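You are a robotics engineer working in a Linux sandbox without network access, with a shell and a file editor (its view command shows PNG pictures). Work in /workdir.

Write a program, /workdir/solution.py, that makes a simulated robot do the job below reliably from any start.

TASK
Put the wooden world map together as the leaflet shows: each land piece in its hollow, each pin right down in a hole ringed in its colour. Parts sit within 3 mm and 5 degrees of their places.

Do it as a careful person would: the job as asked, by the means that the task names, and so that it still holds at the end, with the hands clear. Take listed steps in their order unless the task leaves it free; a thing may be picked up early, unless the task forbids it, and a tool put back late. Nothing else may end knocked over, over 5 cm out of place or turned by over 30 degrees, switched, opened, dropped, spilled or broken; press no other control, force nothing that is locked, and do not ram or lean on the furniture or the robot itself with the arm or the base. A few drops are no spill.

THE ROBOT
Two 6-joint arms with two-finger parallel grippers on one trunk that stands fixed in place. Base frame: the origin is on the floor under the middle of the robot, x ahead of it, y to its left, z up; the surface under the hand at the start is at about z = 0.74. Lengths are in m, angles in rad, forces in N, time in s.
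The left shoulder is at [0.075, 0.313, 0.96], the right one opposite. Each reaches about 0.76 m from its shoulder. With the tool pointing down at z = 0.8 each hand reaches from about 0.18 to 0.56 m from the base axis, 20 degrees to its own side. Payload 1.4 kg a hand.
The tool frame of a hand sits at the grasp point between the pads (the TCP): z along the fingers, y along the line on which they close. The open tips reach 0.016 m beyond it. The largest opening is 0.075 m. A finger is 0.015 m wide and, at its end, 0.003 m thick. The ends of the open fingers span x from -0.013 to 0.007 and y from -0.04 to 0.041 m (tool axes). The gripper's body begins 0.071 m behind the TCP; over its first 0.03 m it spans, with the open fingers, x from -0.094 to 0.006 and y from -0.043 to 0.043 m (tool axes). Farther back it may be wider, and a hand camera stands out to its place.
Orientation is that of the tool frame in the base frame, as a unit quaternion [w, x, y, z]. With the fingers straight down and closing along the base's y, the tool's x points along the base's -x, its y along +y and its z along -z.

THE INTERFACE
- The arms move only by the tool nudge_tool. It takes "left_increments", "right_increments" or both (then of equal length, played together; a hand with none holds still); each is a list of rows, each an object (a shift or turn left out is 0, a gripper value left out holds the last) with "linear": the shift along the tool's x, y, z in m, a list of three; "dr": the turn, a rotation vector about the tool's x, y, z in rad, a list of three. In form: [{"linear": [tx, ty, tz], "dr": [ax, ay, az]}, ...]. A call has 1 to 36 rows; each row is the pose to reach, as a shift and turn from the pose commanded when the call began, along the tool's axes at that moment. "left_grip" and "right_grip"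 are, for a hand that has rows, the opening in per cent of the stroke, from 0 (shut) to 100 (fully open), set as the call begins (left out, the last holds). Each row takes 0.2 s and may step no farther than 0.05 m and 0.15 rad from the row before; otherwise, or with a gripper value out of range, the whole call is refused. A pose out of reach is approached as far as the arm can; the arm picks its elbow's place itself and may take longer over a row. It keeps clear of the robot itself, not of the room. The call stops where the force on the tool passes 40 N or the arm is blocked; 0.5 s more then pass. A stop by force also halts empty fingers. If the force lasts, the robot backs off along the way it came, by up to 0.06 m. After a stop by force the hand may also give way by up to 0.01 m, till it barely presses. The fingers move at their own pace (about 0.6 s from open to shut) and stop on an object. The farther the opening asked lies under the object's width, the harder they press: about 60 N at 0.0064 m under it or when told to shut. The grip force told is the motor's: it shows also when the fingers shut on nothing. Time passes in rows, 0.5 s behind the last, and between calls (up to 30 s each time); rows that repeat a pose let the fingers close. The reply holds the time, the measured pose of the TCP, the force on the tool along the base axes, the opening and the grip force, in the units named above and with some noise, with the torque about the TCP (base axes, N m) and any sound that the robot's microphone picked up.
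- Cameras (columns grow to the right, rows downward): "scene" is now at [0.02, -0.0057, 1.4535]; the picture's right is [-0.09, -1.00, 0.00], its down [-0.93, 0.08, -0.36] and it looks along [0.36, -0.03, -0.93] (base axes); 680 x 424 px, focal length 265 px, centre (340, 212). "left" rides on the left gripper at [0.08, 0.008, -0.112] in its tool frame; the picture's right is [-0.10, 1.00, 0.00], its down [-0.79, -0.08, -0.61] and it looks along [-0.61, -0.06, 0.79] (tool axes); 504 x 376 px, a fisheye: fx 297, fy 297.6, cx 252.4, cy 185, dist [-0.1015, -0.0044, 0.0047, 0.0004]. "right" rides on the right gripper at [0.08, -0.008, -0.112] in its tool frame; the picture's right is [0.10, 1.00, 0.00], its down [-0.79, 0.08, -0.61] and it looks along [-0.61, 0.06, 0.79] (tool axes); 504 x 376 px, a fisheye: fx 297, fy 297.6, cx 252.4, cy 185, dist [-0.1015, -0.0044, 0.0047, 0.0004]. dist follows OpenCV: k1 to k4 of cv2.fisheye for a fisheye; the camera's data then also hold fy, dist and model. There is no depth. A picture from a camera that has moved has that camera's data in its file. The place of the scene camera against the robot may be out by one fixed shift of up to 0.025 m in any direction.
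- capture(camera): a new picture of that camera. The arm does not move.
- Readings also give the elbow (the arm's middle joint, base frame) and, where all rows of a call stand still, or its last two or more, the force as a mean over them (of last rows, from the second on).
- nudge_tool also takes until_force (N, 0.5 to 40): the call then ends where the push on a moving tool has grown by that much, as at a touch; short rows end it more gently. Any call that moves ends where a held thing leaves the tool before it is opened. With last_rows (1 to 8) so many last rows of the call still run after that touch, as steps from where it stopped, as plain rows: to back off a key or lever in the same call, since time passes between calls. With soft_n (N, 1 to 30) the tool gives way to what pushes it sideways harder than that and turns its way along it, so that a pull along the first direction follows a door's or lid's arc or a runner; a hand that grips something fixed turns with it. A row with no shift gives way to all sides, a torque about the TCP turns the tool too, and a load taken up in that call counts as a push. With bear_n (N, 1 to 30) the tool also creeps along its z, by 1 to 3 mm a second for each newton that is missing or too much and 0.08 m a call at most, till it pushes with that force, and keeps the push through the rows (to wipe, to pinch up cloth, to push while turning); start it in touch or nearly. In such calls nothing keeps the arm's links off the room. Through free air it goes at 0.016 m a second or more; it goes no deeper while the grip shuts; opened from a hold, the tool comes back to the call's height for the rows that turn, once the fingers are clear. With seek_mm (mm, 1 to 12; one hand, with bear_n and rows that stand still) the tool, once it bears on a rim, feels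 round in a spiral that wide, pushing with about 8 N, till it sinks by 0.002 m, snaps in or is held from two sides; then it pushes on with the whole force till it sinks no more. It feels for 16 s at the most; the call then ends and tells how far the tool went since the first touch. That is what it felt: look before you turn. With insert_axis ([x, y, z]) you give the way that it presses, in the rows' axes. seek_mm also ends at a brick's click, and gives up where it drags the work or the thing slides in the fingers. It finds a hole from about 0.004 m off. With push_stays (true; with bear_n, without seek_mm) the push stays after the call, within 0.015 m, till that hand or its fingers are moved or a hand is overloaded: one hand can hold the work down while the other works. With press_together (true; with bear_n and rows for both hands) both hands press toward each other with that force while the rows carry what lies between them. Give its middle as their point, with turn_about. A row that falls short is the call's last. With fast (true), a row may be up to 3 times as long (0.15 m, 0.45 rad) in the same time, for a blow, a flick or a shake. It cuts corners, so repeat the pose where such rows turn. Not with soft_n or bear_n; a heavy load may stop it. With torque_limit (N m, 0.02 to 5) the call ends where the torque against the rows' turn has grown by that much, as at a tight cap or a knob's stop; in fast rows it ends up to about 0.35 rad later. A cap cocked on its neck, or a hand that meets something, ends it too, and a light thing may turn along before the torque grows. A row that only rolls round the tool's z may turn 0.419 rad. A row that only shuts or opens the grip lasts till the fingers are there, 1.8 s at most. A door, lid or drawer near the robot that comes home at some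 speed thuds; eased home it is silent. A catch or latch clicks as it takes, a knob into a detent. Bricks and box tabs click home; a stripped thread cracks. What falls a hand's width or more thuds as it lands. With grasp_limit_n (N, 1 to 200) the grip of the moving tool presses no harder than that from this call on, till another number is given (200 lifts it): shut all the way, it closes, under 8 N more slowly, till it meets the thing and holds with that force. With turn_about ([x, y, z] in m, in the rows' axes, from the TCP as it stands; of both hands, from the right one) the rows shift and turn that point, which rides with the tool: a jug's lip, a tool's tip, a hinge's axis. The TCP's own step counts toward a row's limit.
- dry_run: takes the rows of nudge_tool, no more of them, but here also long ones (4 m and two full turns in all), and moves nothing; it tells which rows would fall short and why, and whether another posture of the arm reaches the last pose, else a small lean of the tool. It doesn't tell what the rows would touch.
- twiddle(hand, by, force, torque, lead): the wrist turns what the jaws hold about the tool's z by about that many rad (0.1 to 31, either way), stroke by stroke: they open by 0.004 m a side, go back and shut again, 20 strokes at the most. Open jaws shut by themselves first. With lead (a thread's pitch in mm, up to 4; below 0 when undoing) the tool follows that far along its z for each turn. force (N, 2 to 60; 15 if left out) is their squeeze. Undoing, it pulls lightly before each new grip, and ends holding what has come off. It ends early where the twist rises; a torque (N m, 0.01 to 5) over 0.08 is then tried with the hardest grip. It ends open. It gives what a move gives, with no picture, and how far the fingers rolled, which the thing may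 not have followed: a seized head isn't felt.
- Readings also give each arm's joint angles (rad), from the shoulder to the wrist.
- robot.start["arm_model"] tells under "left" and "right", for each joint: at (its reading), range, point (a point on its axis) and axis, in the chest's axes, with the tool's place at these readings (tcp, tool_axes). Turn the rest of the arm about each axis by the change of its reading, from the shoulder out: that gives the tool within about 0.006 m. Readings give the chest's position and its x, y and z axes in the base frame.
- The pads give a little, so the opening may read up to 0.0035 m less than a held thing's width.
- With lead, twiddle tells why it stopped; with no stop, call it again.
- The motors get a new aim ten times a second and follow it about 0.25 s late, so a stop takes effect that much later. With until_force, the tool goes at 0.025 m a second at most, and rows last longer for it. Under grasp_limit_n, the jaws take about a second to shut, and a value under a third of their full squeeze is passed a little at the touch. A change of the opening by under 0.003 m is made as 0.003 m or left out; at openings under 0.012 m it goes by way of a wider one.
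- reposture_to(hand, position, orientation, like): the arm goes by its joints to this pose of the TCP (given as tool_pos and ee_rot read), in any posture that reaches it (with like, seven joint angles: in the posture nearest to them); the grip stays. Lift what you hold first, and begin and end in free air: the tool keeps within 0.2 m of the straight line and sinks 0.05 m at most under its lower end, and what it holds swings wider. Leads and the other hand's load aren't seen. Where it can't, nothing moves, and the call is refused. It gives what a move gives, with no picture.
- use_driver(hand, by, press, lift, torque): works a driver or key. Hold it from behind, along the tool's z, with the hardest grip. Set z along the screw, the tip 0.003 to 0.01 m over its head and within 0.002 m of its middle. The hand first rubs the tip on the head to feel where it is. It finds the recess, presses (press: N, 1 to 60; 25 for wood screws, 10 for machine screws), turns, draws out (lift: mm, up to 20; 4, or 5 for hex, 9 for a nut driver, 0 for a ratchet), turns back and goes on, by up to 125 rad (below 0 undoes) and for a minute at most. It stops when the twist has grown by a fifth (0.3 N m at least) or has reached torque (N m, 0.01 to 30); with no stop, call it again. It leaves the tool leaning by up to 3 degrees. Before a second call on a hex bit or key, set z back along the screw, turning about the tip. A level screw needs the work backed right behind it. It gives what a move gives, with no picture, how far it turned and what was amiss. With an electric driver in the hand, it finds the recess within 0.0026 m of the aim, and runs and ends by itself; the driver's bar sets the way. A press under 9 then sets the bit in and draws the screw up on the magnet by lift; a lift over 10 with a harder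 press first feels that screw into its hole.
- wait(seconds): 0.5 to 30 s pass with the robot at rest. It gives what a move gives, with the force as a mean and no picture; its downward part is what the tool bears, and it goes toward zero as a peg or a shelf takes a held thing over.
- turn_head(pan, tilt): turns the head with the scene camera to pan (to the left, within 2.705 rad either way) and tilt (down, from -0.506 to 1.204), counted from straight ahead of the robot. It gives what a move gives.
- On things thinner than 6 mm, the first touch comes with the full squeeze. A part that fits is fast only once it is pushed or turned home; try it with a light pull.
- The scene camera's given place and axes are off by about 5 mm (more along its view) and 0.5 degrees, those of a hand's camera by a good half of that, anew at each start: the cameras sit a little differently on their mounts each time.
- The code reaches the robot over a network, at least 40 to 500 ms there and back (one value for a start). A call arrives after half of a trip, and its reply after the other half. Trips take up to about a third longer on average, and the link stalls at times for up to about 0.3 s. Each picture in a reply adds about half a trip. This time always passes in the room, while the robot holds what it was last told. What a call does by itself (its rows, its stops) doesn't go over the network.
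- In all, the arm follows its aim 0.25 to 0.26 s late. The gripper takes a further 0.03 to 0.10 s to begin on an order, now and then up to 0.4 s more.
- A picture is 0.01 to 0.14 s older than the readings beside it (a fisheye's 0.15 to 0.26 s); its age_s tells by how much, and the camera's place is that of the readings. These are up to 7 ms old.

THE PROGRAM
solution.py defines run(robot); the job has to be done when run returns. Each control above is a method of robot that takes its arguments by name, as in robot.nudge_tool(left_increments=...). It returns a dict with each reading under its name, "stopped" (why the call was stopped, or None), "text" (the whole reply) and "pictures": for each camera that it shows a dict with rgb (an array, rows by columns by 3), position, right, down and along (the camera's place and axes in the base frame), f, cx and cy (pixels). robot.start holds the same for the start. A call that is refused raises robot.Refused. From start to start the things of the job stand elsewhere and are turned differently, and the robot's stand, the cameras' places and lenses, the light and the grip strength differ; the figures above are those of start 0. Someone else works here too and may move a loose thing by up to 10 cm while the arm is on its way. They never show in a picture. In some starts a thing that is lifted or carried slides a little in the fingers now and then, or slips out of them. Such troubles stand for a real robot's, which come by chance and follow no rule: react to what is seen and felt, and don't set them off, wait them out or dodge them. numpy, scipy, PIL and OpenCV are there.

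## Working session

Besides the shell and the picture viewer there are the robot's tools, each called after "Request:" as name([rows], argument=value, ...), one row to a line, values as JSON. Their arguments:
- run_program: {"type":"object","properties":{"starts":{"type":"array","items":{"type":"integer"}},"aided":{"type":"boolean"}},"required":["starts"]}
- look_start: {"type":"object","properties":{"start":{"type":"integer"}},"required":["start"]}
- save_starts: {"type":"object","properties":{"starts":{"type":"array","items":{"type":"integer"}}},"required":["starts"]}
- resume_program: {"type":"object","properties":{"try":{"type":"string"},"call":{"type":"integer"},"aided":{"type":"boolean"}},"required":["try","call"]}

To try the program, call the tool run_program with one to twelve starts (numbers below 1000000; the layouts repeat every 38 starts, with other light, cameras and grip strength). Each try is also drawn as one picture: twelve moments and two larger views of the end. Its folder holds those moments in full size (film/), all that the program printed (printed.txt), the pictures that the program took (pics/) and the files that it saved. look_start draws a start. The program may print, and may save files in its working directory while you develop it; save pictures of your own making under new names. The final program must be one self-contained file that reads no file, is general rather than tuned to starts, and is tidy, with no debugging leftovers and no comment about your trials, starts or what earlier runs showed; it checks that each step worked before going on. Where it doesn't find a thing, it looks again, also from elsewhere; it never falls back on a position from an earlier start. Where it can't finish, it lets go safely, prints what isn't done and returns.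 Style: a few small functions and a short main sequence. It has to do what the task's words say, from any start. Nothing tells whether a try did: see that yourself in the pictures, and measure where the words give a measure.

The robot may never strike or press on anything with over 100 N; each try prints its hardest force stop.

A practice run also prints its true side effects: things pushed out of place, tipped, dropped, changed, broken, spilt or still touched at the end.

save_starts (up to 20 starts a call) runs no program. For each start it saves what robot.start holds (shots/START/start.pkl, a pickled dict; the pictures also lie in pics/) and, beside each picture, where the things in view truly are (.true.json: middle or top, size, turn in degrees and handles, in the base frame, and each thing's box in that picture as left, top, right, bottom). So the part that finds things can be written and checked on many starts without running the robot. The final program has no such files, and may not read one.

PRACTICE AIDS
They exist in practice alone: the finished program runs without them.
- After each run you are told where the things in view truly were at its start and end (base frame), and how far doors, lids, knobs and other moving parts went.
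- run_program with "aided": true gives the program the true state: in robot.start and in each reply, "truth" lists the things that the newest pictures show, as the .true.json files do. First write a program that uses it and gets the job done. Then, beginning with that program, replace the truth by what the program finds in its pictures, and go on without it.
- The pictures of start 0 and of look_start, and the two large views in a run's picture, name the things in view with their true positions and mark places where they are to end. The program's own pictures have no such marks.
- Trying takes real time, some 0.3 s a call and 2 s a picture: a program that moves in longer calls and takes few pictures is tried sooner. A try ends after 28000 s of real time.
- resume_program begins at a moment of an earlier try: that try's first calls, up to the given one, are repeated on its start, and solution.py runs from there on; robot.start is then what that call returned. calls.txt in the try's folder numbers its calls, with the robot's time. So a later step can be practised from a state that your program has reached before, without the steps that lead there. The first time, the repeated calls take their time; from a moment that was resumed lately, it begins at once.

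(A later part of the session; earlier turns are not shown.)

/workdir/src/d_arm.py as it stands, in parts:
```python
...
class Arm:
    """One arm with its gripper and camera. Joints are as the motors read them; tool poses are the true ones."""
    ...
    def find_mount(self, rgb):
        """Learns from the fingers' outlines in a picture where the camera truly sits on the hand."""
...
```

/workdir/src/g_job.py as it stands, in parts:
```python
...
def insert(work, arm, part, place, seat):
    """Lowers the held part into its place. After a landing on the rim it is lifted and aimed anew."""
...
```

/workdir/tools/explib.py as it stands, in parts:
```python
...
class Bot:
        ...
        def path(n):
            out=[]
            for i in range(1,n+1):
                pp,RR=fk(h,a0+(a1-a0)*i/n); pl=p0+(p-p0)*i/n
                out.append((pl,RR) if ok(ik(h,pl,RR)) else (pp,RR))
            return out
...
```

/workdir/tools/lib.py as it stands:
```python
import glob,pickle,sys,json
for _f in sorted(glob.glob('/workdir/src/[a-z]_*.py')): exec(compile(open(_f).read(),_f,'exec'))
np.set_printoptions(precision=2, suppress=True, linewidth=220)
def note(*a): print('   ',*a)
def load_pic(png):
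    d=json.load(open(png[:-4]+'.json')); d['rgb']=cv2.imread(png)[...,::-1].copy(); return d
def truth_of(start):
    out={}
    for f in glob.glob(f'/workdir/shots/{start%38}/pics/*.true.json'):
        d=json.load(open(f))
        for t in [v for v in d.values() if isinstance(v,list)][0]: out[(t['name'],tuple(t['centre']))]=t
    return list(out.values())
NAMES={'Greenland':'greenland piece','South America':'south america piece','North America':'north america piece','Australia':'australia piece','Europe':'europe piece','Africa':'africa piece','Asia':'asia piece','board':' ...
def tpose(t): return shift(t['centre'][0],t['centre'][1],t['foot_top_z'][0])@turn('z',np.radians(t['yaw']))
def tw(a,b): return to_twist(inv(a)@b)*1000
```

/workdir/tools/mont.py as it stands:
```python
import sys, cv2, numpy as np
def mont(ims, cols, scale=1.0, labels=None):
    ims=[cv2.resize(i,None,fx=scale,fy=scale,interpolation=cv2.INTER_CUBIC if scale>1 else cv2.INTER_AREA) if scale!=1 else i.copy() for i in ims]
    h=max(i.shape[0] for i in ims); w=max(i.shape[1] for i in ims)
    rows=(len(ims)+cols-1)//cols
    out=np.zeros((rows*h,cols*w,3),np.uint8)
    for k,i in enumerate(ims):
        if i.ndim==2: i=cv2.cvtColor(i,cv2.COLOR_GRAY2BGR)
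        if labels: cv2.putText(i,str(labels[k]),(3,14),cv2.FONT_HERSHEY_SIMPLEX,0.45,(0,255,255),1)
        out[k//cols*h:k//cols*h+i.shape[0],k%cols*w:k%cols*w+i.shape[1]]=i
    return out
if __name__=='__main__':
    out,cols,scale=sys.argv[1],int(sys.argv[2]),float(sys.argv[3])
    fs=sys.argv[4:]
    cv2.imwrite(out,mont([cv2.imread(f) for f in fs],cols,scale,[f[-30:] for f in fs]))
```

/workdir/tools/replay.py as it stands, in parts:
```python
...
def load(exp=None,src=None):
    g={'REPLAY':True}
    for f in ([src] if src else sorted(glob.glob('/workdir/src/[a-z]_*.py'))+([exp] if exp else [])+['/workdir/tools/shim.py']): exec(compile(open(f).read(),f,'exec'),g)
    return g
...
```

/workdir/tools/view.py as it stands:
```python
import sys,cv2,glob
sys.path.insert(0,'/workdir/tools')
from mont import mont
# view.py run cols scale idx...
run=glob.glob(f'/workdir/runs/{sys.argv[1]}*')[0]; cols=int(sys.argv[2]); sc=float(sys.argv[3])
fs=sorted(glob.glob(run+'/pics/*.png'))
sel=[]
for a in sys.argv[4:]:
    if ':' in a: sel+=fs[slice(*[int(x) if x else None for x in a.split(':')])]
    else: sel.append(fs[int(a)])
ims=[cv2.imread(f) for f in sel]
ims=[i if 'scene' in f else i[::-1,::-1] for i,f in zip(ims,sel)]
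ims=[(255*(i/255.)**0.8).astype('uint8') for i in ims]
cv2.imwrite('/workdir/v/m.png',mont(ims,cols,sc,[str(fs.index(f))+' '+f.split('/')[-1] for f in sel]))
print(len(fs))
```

```bash
cd /workdir; for r in 014_start1 014_start2; do echo == $r; grep -v "refresh\|candidate\| at \|survey\|board share" runs/$r/printed.txt | cut -c1-175 | head -105; done
```

```text
== 014_start1
   [21 p11 t53] mount left 1.0 [-0.76  1.65  3.4  -1.15 -0.    1.37]
   [38 p18 t97] explain 1.5359413801573876
   [40 p19 t101] explain 1.5463949286505723
   [40 p19 t101] mount right 1.0 [ 4.26 -1.34 -3.39  2.03  1.13  0.1 ]
   [40 p19 t101] explain 1.1465812631812817
   [46 p21 t124] pins ['yellow', 'yellow', 'red', 'red', 'green', 'green', 'blue', 'blue']
   [48 p22 t127] plan Greenland left to hollow [ 0.47 -0.06] cost 1.20 hold 335 lean 0.20
   [55 p24 t138] width 43.7 42.8
   [62 p27 t150] INSERT Greenland 0 [ 0.27 -0.3   9.83] [ 2.95  2.81 -1.53] [-1.2  1.6  0. ] T[0.472, -0.065] [0.766, 0.78] t1
   [64 p28 t153] INSERT Greenland 1 [ 0.85 -1.19  2.51] [4.46 5.81 1.44] [-1.3 -0.6  2.5] T[0.472, -0.065] [0.758, 0.773] t1
   [68 p29 t159] SEATED? Greenland [ 0.05  1.02 -0.95] zmax 0.1 [ 27.51  27.89 -19.5 ] T[0.471, -0.064] [0.754, 0.768] t0
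   [71 p30 t166] plan South America left to hollow [ 0.34 -0.03] cost 0.46 hold 40 lean 0.01
   [78 p32 t174] width 54.9 53.8
   [80 p33 t177] SETBACK the South America can't be put into the hollow as it is held
   [88 p34 t195] plan South America left to hollow [ 0.34 -0.03] cost 0.55 hold 40 lean 0.00
   [94 p36 t204] width 54.9 53.5
   [100 p39 t214] INSERT South America 0 [2.19 1.07 7.67] [2.08 5.09 2.41] [0.  0.4 0.4] T[0.342, -0.034] [0.761, 0.777] t1
   [102 p40 t216] INSERT South America 1 [-0.43 -0.55 -0.39] [-13.47   3.35  -1.47] [ 0.6 -0.1  2.3] T[0.34, -0.036] [0.754, 0.768] t0
   [106 p41 t222] SEATED? South America [-0.05 -0.26 -0.38] zmax 0.8 [-19.25  14.73  -0.54] T[0.34, -0.036] [0.754, 0.768] t0
   [108 p42 t226] plan North America left to hollow [0.43 0.02] cost 0.25 hold 112 lean 0.01
   [115 p44 t235] width 14.0 13.7
   [121 p47 t243] INSERT North America 0 [0.05 0.11 8.83] [-0.59 -0.29 -2.48] [ 0.1 -0.2 -1.3] T[0.436, 0.018] [0.763, 0.797] t1
   [123 p48 t246] INSERT North America 1 [ 0.32 -0.05 -0.63] [ -2.87 -12.43  -1.11] [ 1.3 -0.9  2.7] T[0.436, 0.018] [0.754, 0.786] t0
   [127 p49 t252] SEATED? North America [ 0.17 -0.04 -0.27] zmax 0.3 [-3.26 -9.86 -0.07] T[0.436, 0.018] [0.754, 0.786] t0
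   [131 p50 t267] plan Australia right to hollow [ 0.31 -0.26] cost 0.33 hold 112 lean 0.01
   [138 p52 t277] width 50.1 48.4
   [144 p55 t286] INSERT Australia 0 [-0.21  0.45  8.84] [-4.04  2.33 -5.88] [-0.3  0.8  0.8] T[0.31, -0.258] [0.765, 0.78] t1
   [146 p56 t289] INSERT Australia 1 [0.81 0.37 0.11] [-1.23  8.08  3.27] [-0.2  0.2  7.1] T[0.311, -0.258] [0.756, 0.771] t1
   [150 p57 t294] SEATED? Australia [ 0.29 -0.14 -1.12] zmax -0.7 [-9.3  10.78  9.32] T[0.31, -0.259] [0.754, 0.768] t0
   [152 p58 t299] plan Europe right to hollow [ 0.44 -0.14] cost 0.81 hold 72 lean 0.01
   [161 p60 t311] width 56.8 53.5
   [167 p63 t322] INSERT Europe 0 [1.07 0.01 9.53] [-0.61  2.34  1.8 ] [0.  1.2 0.6] T[0.439, -0.144] [0.763, 0.778] t1
   [169 p64 t325] INSERT Europe 1 [1.18 0.38 4.6 ] [ 3.22 12.98  1.31] [ 0.6 -0.2  6.8] T[0.439, -0.143] [0.758, 0.774] t1
   [171 p65 t328] INSERT Europe 2 [-0.17  0.81  1.11] [ 6.47  7.83 -0.06] [-1.4  0.2  2.3] T[0.438, -0.143] [0.755, 0.77] t1
   [175 p66 t334] SEATED? Europe [ 0.14  0.9  -0.76] zmax -0.2 [-1.31 16.73  0.53] T[0.438, -0.143] [0.754, 0.768] t0
   [177 p67 t338] plan Africa right to hollow [ 0.36 -0.12] cost 0.11 hold 72 lean 0.01
   [184 p69 t347] width 14.0 13.4
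   [190 p72 t356] INSERT Africa 0 [2.08 0.54 8.91] [ 0.28  5.69 -0.41] [-0.6 -0.6  1.1] T[0.364, -0.126] [0.762, 0.796] t1
   [192 p73 t359] INSERT Africa 1 [ 0.28 -0.35 -0.72] [-10.65   6.64   4.33] [-0.2  0.1  2.1] T[0.363, -0.127] [0.754, 0.786] t0
   [196 p74 t364] SEATED? Africa [ 0.36 -0.34 -0.67] zmax 0.0 [-11.49   5.05   4.58] T[0.363, -0.127] [0.754, 0.786] t0
   [198 p75 t369] plan Asia right to hollow [ 0.41 -0.23] cost 0.08 hold 80 lean 0.02
   [204 p77 t378] width 14.0 13.7
   [210 p80 t386] INSERT Asia 0 [ 0.27 -0.24  7.46] [2.98 1.33 6.72] [ 0.2 -0.5 -0.1] T[0.41, -0.239] [0.761, 0.796] t1
   [212 p81 t389] INSERT Asia 1 [ 0.87  0.4  -0.57] [-16.43  -1.28   2.22] [0.2 1.1 1.7] T[0.41, -0.238] [0.754, 0.786] t0
   [216 p82 t395] SEATED? Asia [1.18 0.09 0.03] zmax 0.7 [-14.24  -3.75   2.15] T[0.411, -0.238] [0.754, 0.786] t0
   [216 p82 t395] plan blue pin left to hole in Australia [ 0.31 -0.26] cost 1.23 hold 4 lean 0.61
   [224 p84 t414] width 12.0 10.4
   [228 p86 t424] SETBACK the blue pin is not to be seen in the fingers
   [252 p94 t488] pins ['yellow', 'yellow', 'red', 'red', 'green', 'green', None, 'blue']
   [254 p95 t492] pins ['yellow', 'yellow', 'red', 'red', 'green', 'green', None, 'blue']
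   [267 p101 t525] pins [None, 'yellow', 'red', 'red', 'green', 'green', None, 'blue']
   [269 p102 t529] pins ['yellow', 'yellow', 'red', 'red', 'green', 'green', None, 'blue']
   [282 p108 t562] pins ['yellow', 'yellow', 'red', 'red', 'green', 'green', None, 'blue']
   [284 p109 t566] pins ['yellow', 'yellow', 'red', 'red', 'green', 'green', None, 'blue']
   [287 p110 t579]   streaks [4.53 1.27]
   [287 p110 t579] SETBACK no way to take the blue pin to its place
   [306 p118 t620] pins [None, 'yellow', 'red', 'red', 'green', 'green', None, 'blue']
   [308 p119 t623] pins ['yellow', 'yellow', 'red', 'red', 'green', 'green', None, 'blue']
   [321 p125 t657] pins [None, 'yellow', None, 'red', None, 'green', None, 'blue']
   [323 p126 t660] pins ['yellow', 'yellow', 'red', 'red', 'green', 'green', None, 'blue']
   [336 p132 t694] pins ['yellow', 'yellow', 'red', 'red', 'green', 'green', None, 'blue']
   [338 p133 t697] pins [None, 'yellow', None, 'red', None, 'green', None, 'blue']
   [341 p134 t711]   streaks [1.13 6.1 ]
   [341 p134 t711] SETBACK no way to take the blue pin to its place
   [360 p142 t751] pins ['yellow', 'yellow', 'red', 'red', 'green', 'green', None, 'blue']
   [362 p143 t754] pins ['yellow', 'yellow', 'red', 'red', 'green', 'green', None, 'blue']
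   [375 p149 t788] pins [None, 'yellow', 'red', 'red', 'green', 'green', None, 'blue']
   [377 p150 t792] pins ['yellow', 'yellow', 'red', 'red', 'green', 'green', None, 'blue']
   [390 p156 t825] pins ['yellow', 'yellow', 'red', 'red', 'green', 'green', None, 'blue']
   [392 p157 t829] pins ['yellow', 'yellow', 'red', 'red', 'green', 'green', None, 'blue']
   [395 p158 t842]   streaks [1.91 4.  ]
   [438 p175 t955] pins [None, None, None, 'red', 'green', 'green', None, 'blue']
   [450 p181 t977] plan green pin left to hole in Asia [ 0.4  -0.24] cost 1.81 hold 14 lean 0.88
   [456 p183 t988] width 12.0 10.6
   [460 p185 t996] SETBACK the green pin is not to be seen in the fingers
   [469 p186 t1028]   streaks [ 3.85 32.8 ]
   [469 p186 t1028] plan green pin right to spot on the table [ 0.28 -0.41] cost 4.86 hold 16 lean 0.07
   [477 p188 t1039] SETBACK the fingers can't get down to the green pin
   [481 p189 t1048]   streaks [8.88 8.36]
   [483 p190 t1051]   streaks [ 4.76 46.39]
   [483 p190 t1051] plan green pin right to spot on the table [ 0.24 -0.41] cost 4.83 hold 16 lean 0.10
   [491 p192 t1063] SETBACK the fingers can't get down to the green pin
   [495 p193 t1071]   streaks [ 6.   29.13]
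   [495 p193 t1071] plan green pin right to spot on the table [ 0.28 -0.43] cost 4.85 hold 16 lean 0.07
   [503 p195 t1082] SETBACK the fingers can't get down to the green pin
   [507 p196 t1091]   streaks [ 1.33 32.89]
   [507 p196 t1091] plan green pin right to spot on the table [ 0.28 -0.43] cost 4.85 hold 16 lean 0.09
   [515 p198 t1102] SETBACK the fingers can't get down to the green pin
   [519 p199 t1110]   streaks [ 2.83 36.47]
   [519 p199 t1110] plan green pin right to spot on the table [ 0.28 -0.43] cost 4.85 hold 16 lean 0.06
   [527 p201 t1122] SETBACK the fingers can't get down to the green pin
   [531 p202 t1130]   streaks [ 8.57 37.89]
   [531 p202 t1130] plan green pin right to spot on the table [ 0.28 -0.43] cost 4.85 hold 16 lean 0.08
   [539 p204 t1142] SETBACK the fingers can't get down to the green pin
   [543 p205 t1150]   streaks [ 0.87 35.63]
   [543 p205 t1150] plan green pin right to spot on the table [ 0.28 -0.43] cost 4.85 hold 16 lean 0.05
   [551 p207 t1160] SETBACK the fingers can't get down to the green pin
   [555 p208 t1169]   streaks [ 2.79 41.86]
   [555 p208 t1169] plan green pin right to spot on the table [ 0.28 -0.43] cost 4.85 hold 16 lean 0.15
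   [563 p210 t1180] SETBACK the fingers can't get down to the green pin
   [567 p211 t1189]   streaks [8.94 1.99]
   [567 p211 t1189] SETBACK no way to take the green pin to its place
   [571 p212 t1194]   streaks [ 3.07 37.33]
   [571 p212 t1194] plan green pin right to spot on the table [ 0.28 -0.43] cost 4.84 hold 16 lean 0.02
   [579 p214 t1206] SETBACK the fingers can't get down to the green pin
== 014_start2
   [21 p11 t57] mount left 1.0 [-3.17 -1.63  1.01  0.3  -3.87  0.55]
   [37 p18 t101] explain 2.04723409293076
   [39 p19 t106] explain 2.2778621441157
   [39 p19 t106] mount right 0.525 [-7.96  0.64 21.95 -6.95  4.04  6.81]
   [39 p19 t106] explain 2.2778621033943334
   [45 p21 t128] pins ['yellow', 'yellow', 'red', 'red', 'green', 'green', 'blue', 'blue']
   [47 p22 t132] plan Greenland left to hollow [0.47 0.03] cost 0.45 hold 128 lean 0.01
   [54 p24 t141] width 43.9 42.9
   [60 p27 t150] INSERT Greenland 0 [ 1.31 -0.28 10.93] [  3.1  -11.39  -4.38] [-1.2 -0.2  0.2] T[0.474, 0.028] [0.766, 0.781] t1
   [62 p28 t153] INSERT Greenland 1 [-0.43  0.89  3.47] [-3.14 -5.7   1.38] [-1.   0.4  2.4] T[0.472, 0.029] [0.758, 0.774] t1
   [64 p29 t157] INSERT Greenland 2 [ 0.97 -0.15  1.21] [-3.42 -7.29  2.25] [ 0.7 -0.4  3.2] T[0.474, 0.028] [0.756, 0.771] t1
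   [68 p30 t163] SEATED? Greenland [-1.19 -0.13  0.78] zmax 0.8 [ 0.56  0.81 -7.32] T[0.473, 0.029] [0.754, 0.768] t0
   [70 p31 t168] plan South America left to hollow [0.33 0.04] cost 0.79 hold 216 lean 0.01
   [78 p33 t178] width 50.4 48.8
   [85 p36 t189] INSERT South America 0 [ 1.11 -1.62  9.97] [ 8.24 -4.98  4.21] [-0.1 -0.1 -0.1] T[0.34, 0.039] [0.765, 0.78] t1
   [87 p37 t192] INSERT South America 1 [-0.36  0.68 -0.35] [ 3.02 -6.26 -4.28] [-0.1 -0.2  3.6] T[0.339, 0.041] [0.754, 0.769] t0
   [91 p38 t198] SEATED? South America [-0.63  0.66 -0.95] zmax -0.8 [-1.21 -6.03 -3.22] T[0.339, 0.041] [0.754, 0.768] t0
   [94 p39 t206] plan North America left to hollow [0.42 0.11] cost 0.05 hold 48 lean 0.01
   [101 p41 t215] width 14.0 13.7
   [107 p44 t224] INSERT North America 0 [ 0.6  -0.28  8.22] [ 0.15 -4.51  5.02] [-0.6 -0.4 -0.5] T[0.429, 0.106] [0.761, 0.795] t1
   [109 p45 t227] INSERT North America 1 [ 0.13 -0.06  5.12] [ 2.12 -1.02 -2.49] [-0.6 -0.6  3.8] T[0.428, 0.106] [0.758, 0.792] t1
   [111 p46 t231] INSERT North America 2 [-0.17  0.11  0.25] [-0.05  2.54 -2.84] [ 0.  -1.3  1.8] T[0.428, 0.106] [0.754, 0.786] t0
   [115 p47 t237] SEATED? North America [-0.98  0.6   0.26] zmax 0.6 [-0.92  5.22 -1.37] T[0.428, 0.106] [0.754, 0.786] t0
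   [118 p48 t250] plan Australia right to hollow [ 0.33 -0.18] cost 0.46 hold 48 lean 0.00
   [126 p50 t262] SETBACK the fingers can't get down to the Australia
   [208 p86 t463] plan Europe right to hollow [ 0.44 -0.05] cost 1.67 hold 35 lean 0.44
   [217 p88 t475] width 46.7 45.1
   [219 p89 t477] SETBACK the Europe can't be put into the hollow as it is held
   [227 p90 t494] plan Europe right to hollow [ 0.44 -0.05] cost 1.67 hold 35 lean 0.45
   [235 p92 t505] width 46.7 45.0
   [241 p95 t516] INSERT Europe 0 [ 0.61 -1.88  8.63] [-1.67  2.86 -9.35] [-0.9 -0.9  0.2] T[0.451, -0.056] [0.763, 0.778] t1
   [243 p96 t520] INSERT Europe 1 [1.41 0.88 3.96] [10.11 -3.55 -4.12] [0.3 0.3 4. ] T[0.452, -0.053] [0.759, 0.773] t0
   [245 p97 t524] INSERT Europe 2 [ 0.1  -0.36  0.94] [ 7.43 -3.62  2.9 ] [ 0.2 -0.6  3.7] T[0.45, -0.054] [0.756, 0.77] t0
   [249 p98 t529] SEATED? Europe [-0.04 -0.5  -1.17] zmax -0.9 [11.51  5.68 13.54] T[0.45, -0.054] [0.754, 0.768] t0
   [251 p99 t534] plan Africa right to hollow [ 0.36 -0.04] cost 0.08 hold 88 lean 0.00
   [258 p101 t543] width 14.0 13.3
   [264 p104 t553] INSERT Africa 0 [0.2  1.14 7.58] [-1.87  4.05 -2.07] [0.7 0.1 0. ] T[0.374, -0.046] [0.762, 0.795] t1
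   [266 p105 t556] INSERT Africa 1 [ 0.24 -0.03 -0.65] [4.92 1.5  1.77] [-1.2  0.4  2.3] T[0.374, -0.047] [0.754, 0.787] t0
   [270 p106 t562] SEATED? Africa [ 0.2  -0.03 -1.11] zmax -0.7 [ 1.05 -9.17  2.24] T[0.374, -0.047] [0.754, 0.786] t0
   [272 p107 t566] plan Asia right to hollow [ 0.43 -0.15] cost 0.05 hold 80 lean 0.02
   [278 p109 t574] width 14.0 13.8
   [284 p112 t584] INSERT Asia 0 [ 1.09 -1.68  7.6 ] [-1.9   2.88  3.16] [ 0.6  0.1 -0.9] T[0.436, -0.154] [0.761, 0.796] t1
   [286 p113 t587] INSERT Asia 1 [ 0.31 -0.09 -0.43] [-11.43   1.78  -3.58] [0.1 0.1 1. ] T[0.435, -0.153] [0.753, 0.787] t1
   [290 p114 t593] SEATED? Asia [ 0.35 -0.44 -0.33] zmax 0.6 [-18.38  -6.58  -2.62] T[0.435, -0.152] [0.754, 0.786] t0
   [290 p114 t593] plan green pin left to hole in Asia [ 0.41 -0.16] cost 0.92 hold 3 lean 0.45
   [298 p116 t614] width 12.0 10.7
   [302 p118 t623] SETBACK the green pin is not to be seen in the fingers
   [311 p119 t654]   streaks [2.17 4.73]
   [313 p120 t658]   streaks [5.01 2.13]
   [319 p122 t679] pins ['yellow', 'yellow', 'red', 'red', None, 'green', 'blue', 'blue']
   [321 p123 t682] pins ['yellow', 'yellow', 'red', 'red', None, 'green', 'blue', 'blue']
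   [326 p125 t703] pins ['yellow', 'yellow', 'red', 'red', None, 'green', 'blue', 'blue']
   [328 p126 t706] pins ['yellow', 'yellow', 'red', 'red', None, 'green', 'blue', 'blue']
   [333 p128 t727] pins ['yellow', 'yellow', 'red', 'red', None, 'green', 'blue', 'blue']
   [335 p129 t731] pins ['yellow', 'yellow', 'red', 'red', None, 'green', 'blue', 'blue']
   [338 p130 t746]   streaks [7.62 4.23]
   [373 p144 t847] pins ['yellow', 'yellow', 'red', 'red', None, 'green', 'blue', 'blue']
   [393 p153 t898] plan yellow pin left to hole in Asia [ 0.41 -0.12] cost 0.62 hold 2 lean 0.29
   [400 p155 t909] width 12.0 10.7
   [404 p157 t917] SETBACK the yellow pin is not to be seen in the fingers
   [413 p158 t948]   streaks [4.1  8.87]
   [415 p159 t951]   streaks [3.14 2.36]
   [421 p161 t972] pins [None, 'yellow', 'red', 'red', None, 'green', 'blue', 'blue']
   [423 p162 t976] pins [None, 'yellow', 'red', 'red', None, 'green', 'blue', 'blue']
   [428 p164 t996] pins [None, 'yellow', 'red', 'red', None, 'green', 'blue', 'blue']
   [430 p165 t1000] pins [None, 'yellow', 'red', 'red', None, 'green', 'blue', 'blue']
   [435 p167 t1020] pins [None, 'yellow', 'red', 'red', None, 'green', 'blue', 'blue']
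   [437 p168 t1024] pins [None, 'yellow', 'red', 'red', None, 'green', 'blue', 'blue']
   [440 p169 t1039]   streaks [9.04 6.39]
   [479 p183 t1162] pins [None, 'yellow', 'red', 'red', None, 'green', 'blue', 'blue']
   [499 p192 t1214] plan yellow pin left to hole in Africa [ 0.34 -0.06] cost 0.16 hold 0 lean 0.02
   [506 p194 t1225] width 12.0 10.5
   [510 p196 t1233] SETBACK the yellow pin is not to be seen in the fingers
   [519 p197 t1263]   streaks [7.59 0.94]
   [519 p197 t1263] SETBACK no way to take the yellow pin to its place
   [523 p198 t1270]   streaks [5.27 3.84]
   [525 p199 t1273]   streaks [ 7.23 10.04]
   [531 p201 t1294] pins [None, None, 'red', 'red', None, 'green', 'blue', 'blue']
   [533 p202 t1298] pins [None, None, 'red', 'red', None, 'green', 'blue', 'blue']
   [538 p204 t1318] pins [None, None, 'red', 'red', None, 'green', 'blue', 'blue']
   [540 p205 t1323] pins [None, None, 'red', 'red', None, 'green', 'blue', 'blue']
   [545 p207 t1344] pins [None, None, 'green', None, 'red', 'red', None, None]
   [547 p208 t1348] pins [None, 'blue', 'green', None, 'red', 'red', None, None]
   [550 p209 t1363]   streaks [8.21 7.24]
   [586 p223 t1471] pins [None, 'blue', 'green', None, 'red', 'red', None, None]
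   [606 p232 t1522] plan red pin left to hole in Europe [ 0.44 -0.07] cost 0.61 hold 2 lean 0.30
   [614 p234 t1534] width 12.0 10.7
   [618 p236 t1541] SETBACK the red pin is not to be seen in the fingers
   [629 p238 t1577]   streaks [0.86 0.84]
   [635 p240 t1599] pins [None, None, 'red', None, None, 'green', 'blue', 'blue']
   [635 p240 t1599] plan red pin left to hole in Europe [ 0.44 -0.07] cost 0.61 hold 2 lean 0.30
   [642 p242 t1608] width 12.0 10.7
   [646 p244 t1616] SETBACK the red pin is not to be seen in the fingers
   [655 p245 t1647]   streaks [14.42  0.  ]
   [655 p245 t1647] SETBACK no way to take the red pin to its place
   [661 p247 t1657]   streaks [4.74 3.98]
   [667 p249 t1679] pins [None, None, None, None, None, 'green', 'blue', 'blue']
   [669 p250 t1684] pins [None, None, None, None, None, 'green', 'blue', 'blue']
   [674 p252 t1704] pins [None, None, None, None, None, 'green', 'blue', 'blue']
   [676 p253 t1708] pins [None, None, None, None, None, 'green', 'blue', 'blue']
   [681 p255 t1729] pins [None, None, None, None, None, 'green', 'blue', 'blue']
   [683 p256 t1734] pins [None, None, None, None, None, 'green', 'blue', 'blue']
   [716 p268 t1844] pins [None, None, None, None, None, 'green', 'blue', 'blue']
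   [744 p280 t1923] plan green pin left to hole in South America [0.34 0.04] cost 0.08 hold 0 lean 0.01
   [752 p282 t1935] width 12.0 10.7
```

View /workdir/runs/014_start1/film.png

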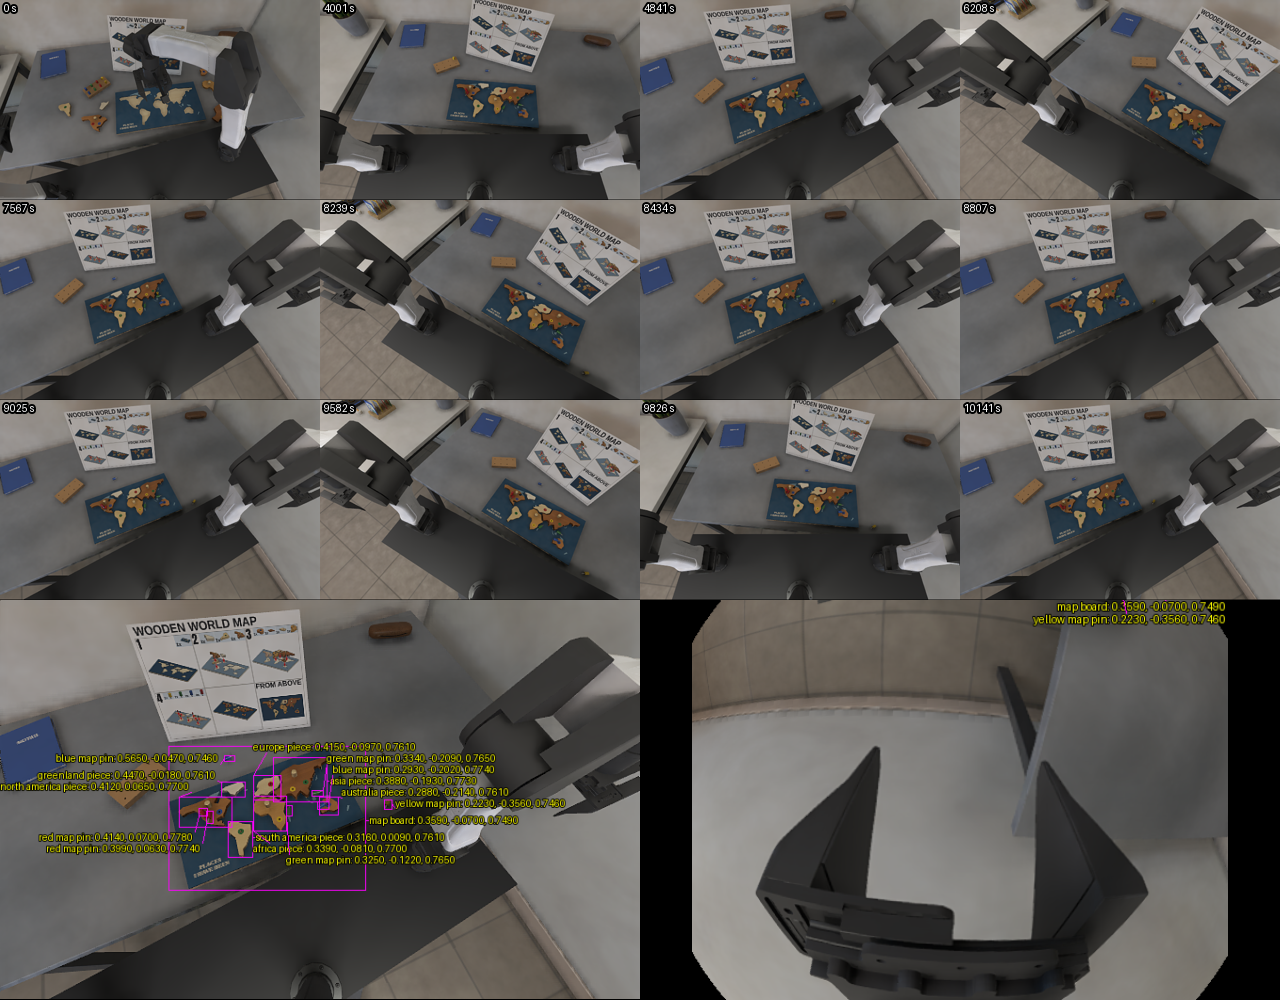

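```bash
cd /workdir && grep -n "p8[2-6] " runs/014_start1/printed.txt | cut -c1-170; grep -n "p11[4-8] \|p49 \|p5[0-2] " runs/014_start2/printed.txt | cut -c1-170; python tools/view.py 014_start1 2 1.25 83:87; ls -la --time-style=full-iso runs/014_start*/printed.txt runs/014_start1/pics | sed -n '1,8p;400,402p'
```

```text
165:   [216 p82 t395]   refresh board 0.96 [ 0.38 -0.91  0.16 -0.11  0.11  3.58]
166:   [216 p82 t395]   refresh Asia 0.98 [ -0.18  -0.11   0.01 -14.25  -3.72  -2.02]
167:   [216 p82 t395] SEATED? Asia [1.18 0.09 0.03] zmax 0.7 [-14.24  -3.75   2.15] T[0.411, -0.238] [0.754, 0.786] t0
168:   [216 p82 t395] plan blue pin left to hole in Australia [ 0.31 -0.26] cost 1.23 hold 4 lean 0.61
169:   [219 p83 t408]   refresh pin holder 0.98 [-0.3  -0.25 -7.92  1.76 12.25 -0.8 ]
170:   [219 p83 t408]   refresh blue pin 1.00 [ 0.   -0.13 -0.94  0.38  1.2   0.04]
171:   [220 p83 t410] at [-2.99 -0.25 -2.82 -5.55 -3.08  6.83]
172:   [221 p84 t410]   refresh pin holder 0.98 [ 0.32 -0.46 -0.14  1.55 -2.9   2.55]
173:   [221 p84 t410]   refresh blue pin 1.00 [-0.05 -0.2  -0.1   1.38 -0.01  0.03]
174:   [223 p84 t412] at [-0.26 -0.25 -0.04 -1.76 -3.28 -0.4 ]
175:   [224 p84 t414] width 12.0 10.4
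176:   [225 p85 t414]   refresh pin holder 0.88 [-0.38  0.36  0.35  3.3  -2.01 -0.36]
177:   [225 p85 t414]   refresh blue pin 0.00 [-0.  0.  0. -0. -0.  0.]
178:   [228 p86 t424]   refresh blue pin 0.00 [-0.  0.  0.  0.  0. -0.]
179:   [228 p86 t424]   refresh blue pin 0.00 [-0.  0.  0.  0.  0. -0.]
180:   [228 p86 t424] SETBACK the blue pin is not to be seen in the fingers
86:   [120 p49 t255]   refresh Australia 0.99 [ 7.92 -3.11 -3.01 -1.22  6.44  2.18]
87:   [121 p49 t257] at [ 1.16 -1.35 -1.98 -0.75 -2.81  5.83]
88:   [122 p50 t257]   refresh Australia 0.99 [ 0.21 -0.66 -0.04  2.83  1.65 -7.23]
89:   [126 p50 t262] at [ 0.07 -1.67 -7.02  8.64 -1.41  3.  ]
90:   [126 p50 t262] SETBACK the fingers can't get down to the Australia
164:   [290 p114 t593]   refresh board 0.96 [ 0.76  0.55  0.54  0.24  3.65 -3.37]
165:   [290 p114 t593]   refresh Asia 0.95 [ -0.12  -0.13  -0.35 -18.36  -6.63   2.96]
166:   [290 p114 t593] SEATED? Asia [ 0.35 -0.44 -0.33] zmax 0.6 [-18.38  -6.58  -2.62] T[0.435, -0.152] [0.754, 0.786] t0
167:   [290 p114 t593] plan green pin left to hole in Asia [ 0.41 -0.16] cost 0.92 hold 3 lean 0.45
168:   [293 p115 t607]   refresh pin holder 0.90 [  5.32 -11.27  -6.9  -15.14  -5.16  58.95]
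169:   [293 p115 t607]   refresh green pin 1.00 [ -0.5    0.07  -0.86  -4.99 -12.56  -0.06]
170:   [294 p115 t609] at [-1.91 -0.07 -3.05  2.6  -1.93 -0.91]
171:   [295 p116 t609]   refresh pin holder 0.96 [ 0.65  0.65  1.3   4.6   7.44 -1.37]
172:   [295 p116 t609]   refresh green pin 1.00 [-0.05 -0.24 -0.31  1.49  0.8   0.02]
173:   [297 p116 t612] at [ 0.86  0.08 -0.06  1.59  1.73 -0.14]
174:   [298 p116 t614] width 12.0 10.7
175:   [299 p117 t614]   refresh pin holder 0.96 [ 0.11 -0.39  0.04  2.16 -2.56 -0.28]
176:   [299 p117 t614]   refresh green pin 0.00 [ 0.  0. -0.  0.  0. -0.]
177:   [302 p118 t623]   refresh green pin 0.00 [ 0.  0.  0.  0. -0.  0.]
178:   [302 p118 t623]   refresh green pin 0.00 [ 0.  0.  0.  0. -0.  0.]
179:   [302 p118 t623] SETBACK the green pin is not to be seen in the fingers
1349
-rw-r--r-- 1 agent agent 596001 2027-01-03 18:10:33.718808450 +0000 runs/014_start1/printed.txt
-rw-r--r-- 1 agent agent 151234 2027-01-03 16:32:17.607073238 +0000 runs/014_start2/printed.txt

runs/014_start1/pics:
total 374024
drwxr-xr-x 2 agent agent 102400 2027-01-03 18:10:28.401308734 +0000 .
drwxr-xr-x 4 agent agent   4096 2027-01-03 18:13:48.542799701 +0000 ..
-rw-r--r-- 1 agent agent    276 1970-01-01 00:00:00.000000000 +0000 000_left.json
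-rw-r--r-- 1 agent agent    270 1970-01-01 00:00:00.000000000 +0000 1519_right.json
-rw-r--r-- 1 agent agent 285345 1970-01-01 00:00:00.000000000 +0000 1519_right.png
-rw-r--r-- 1 agent agent    275 1970-01-01 00:00:00.000000000 +0000 1521_right.json
```

View /workdir/v/m.png

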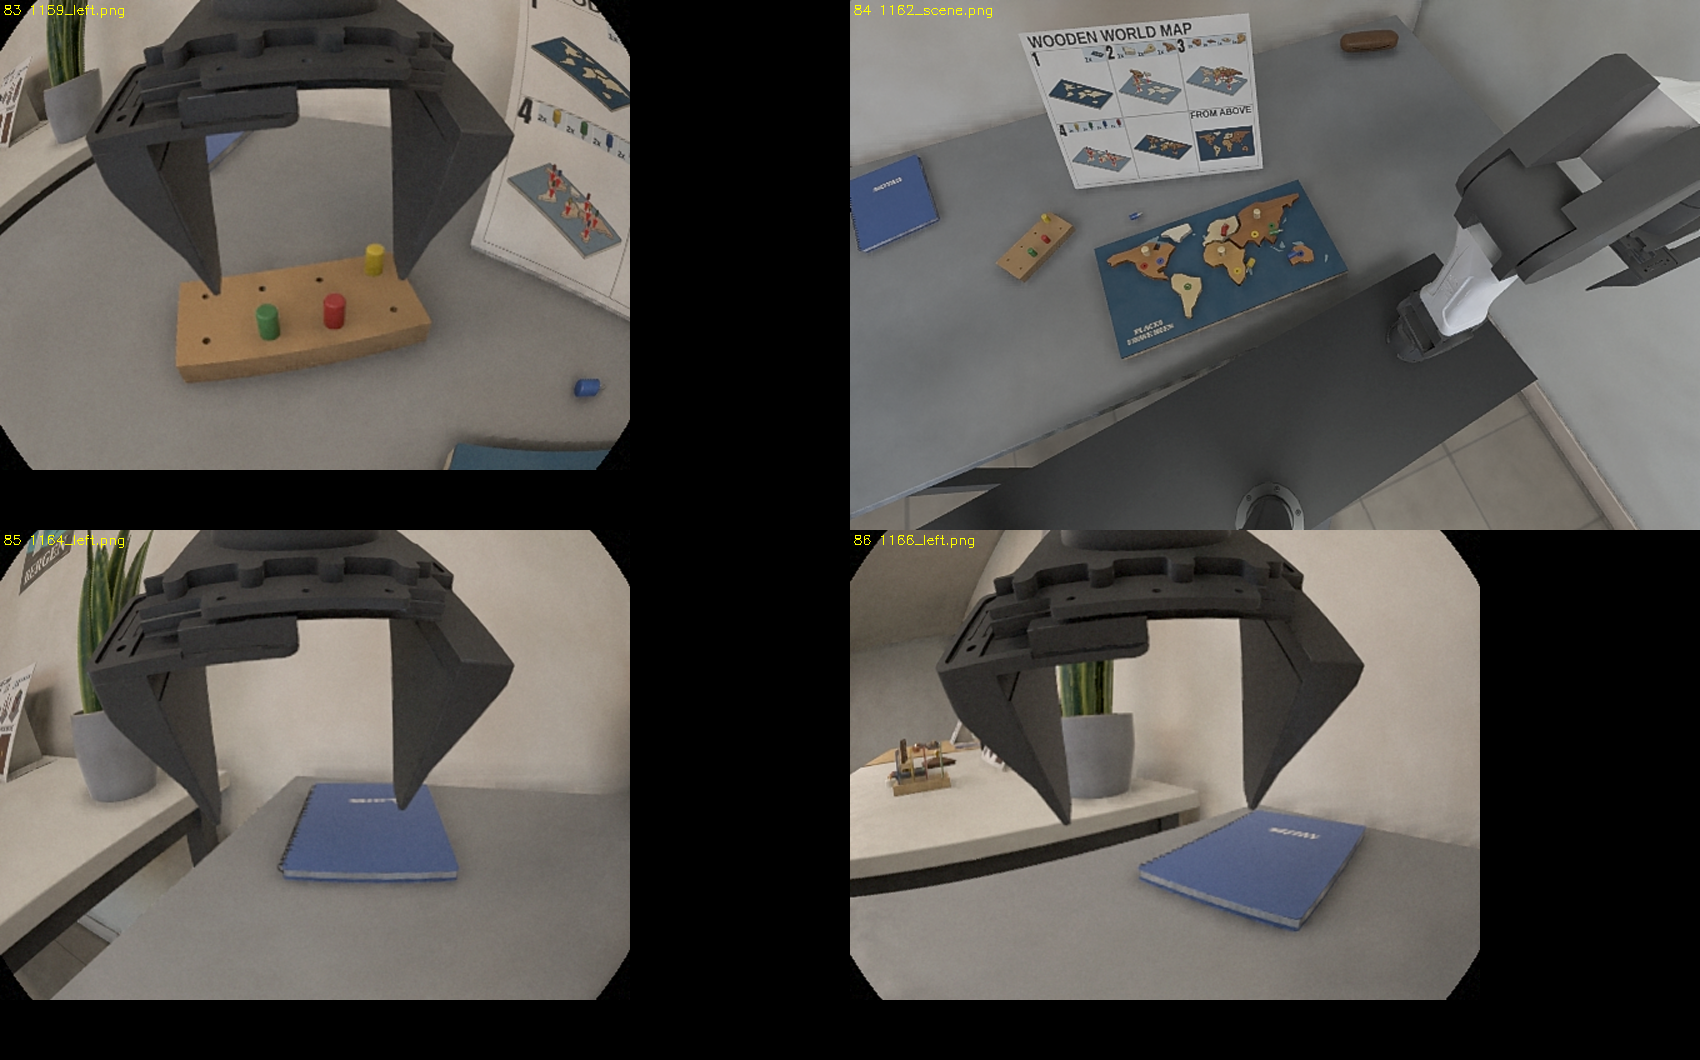

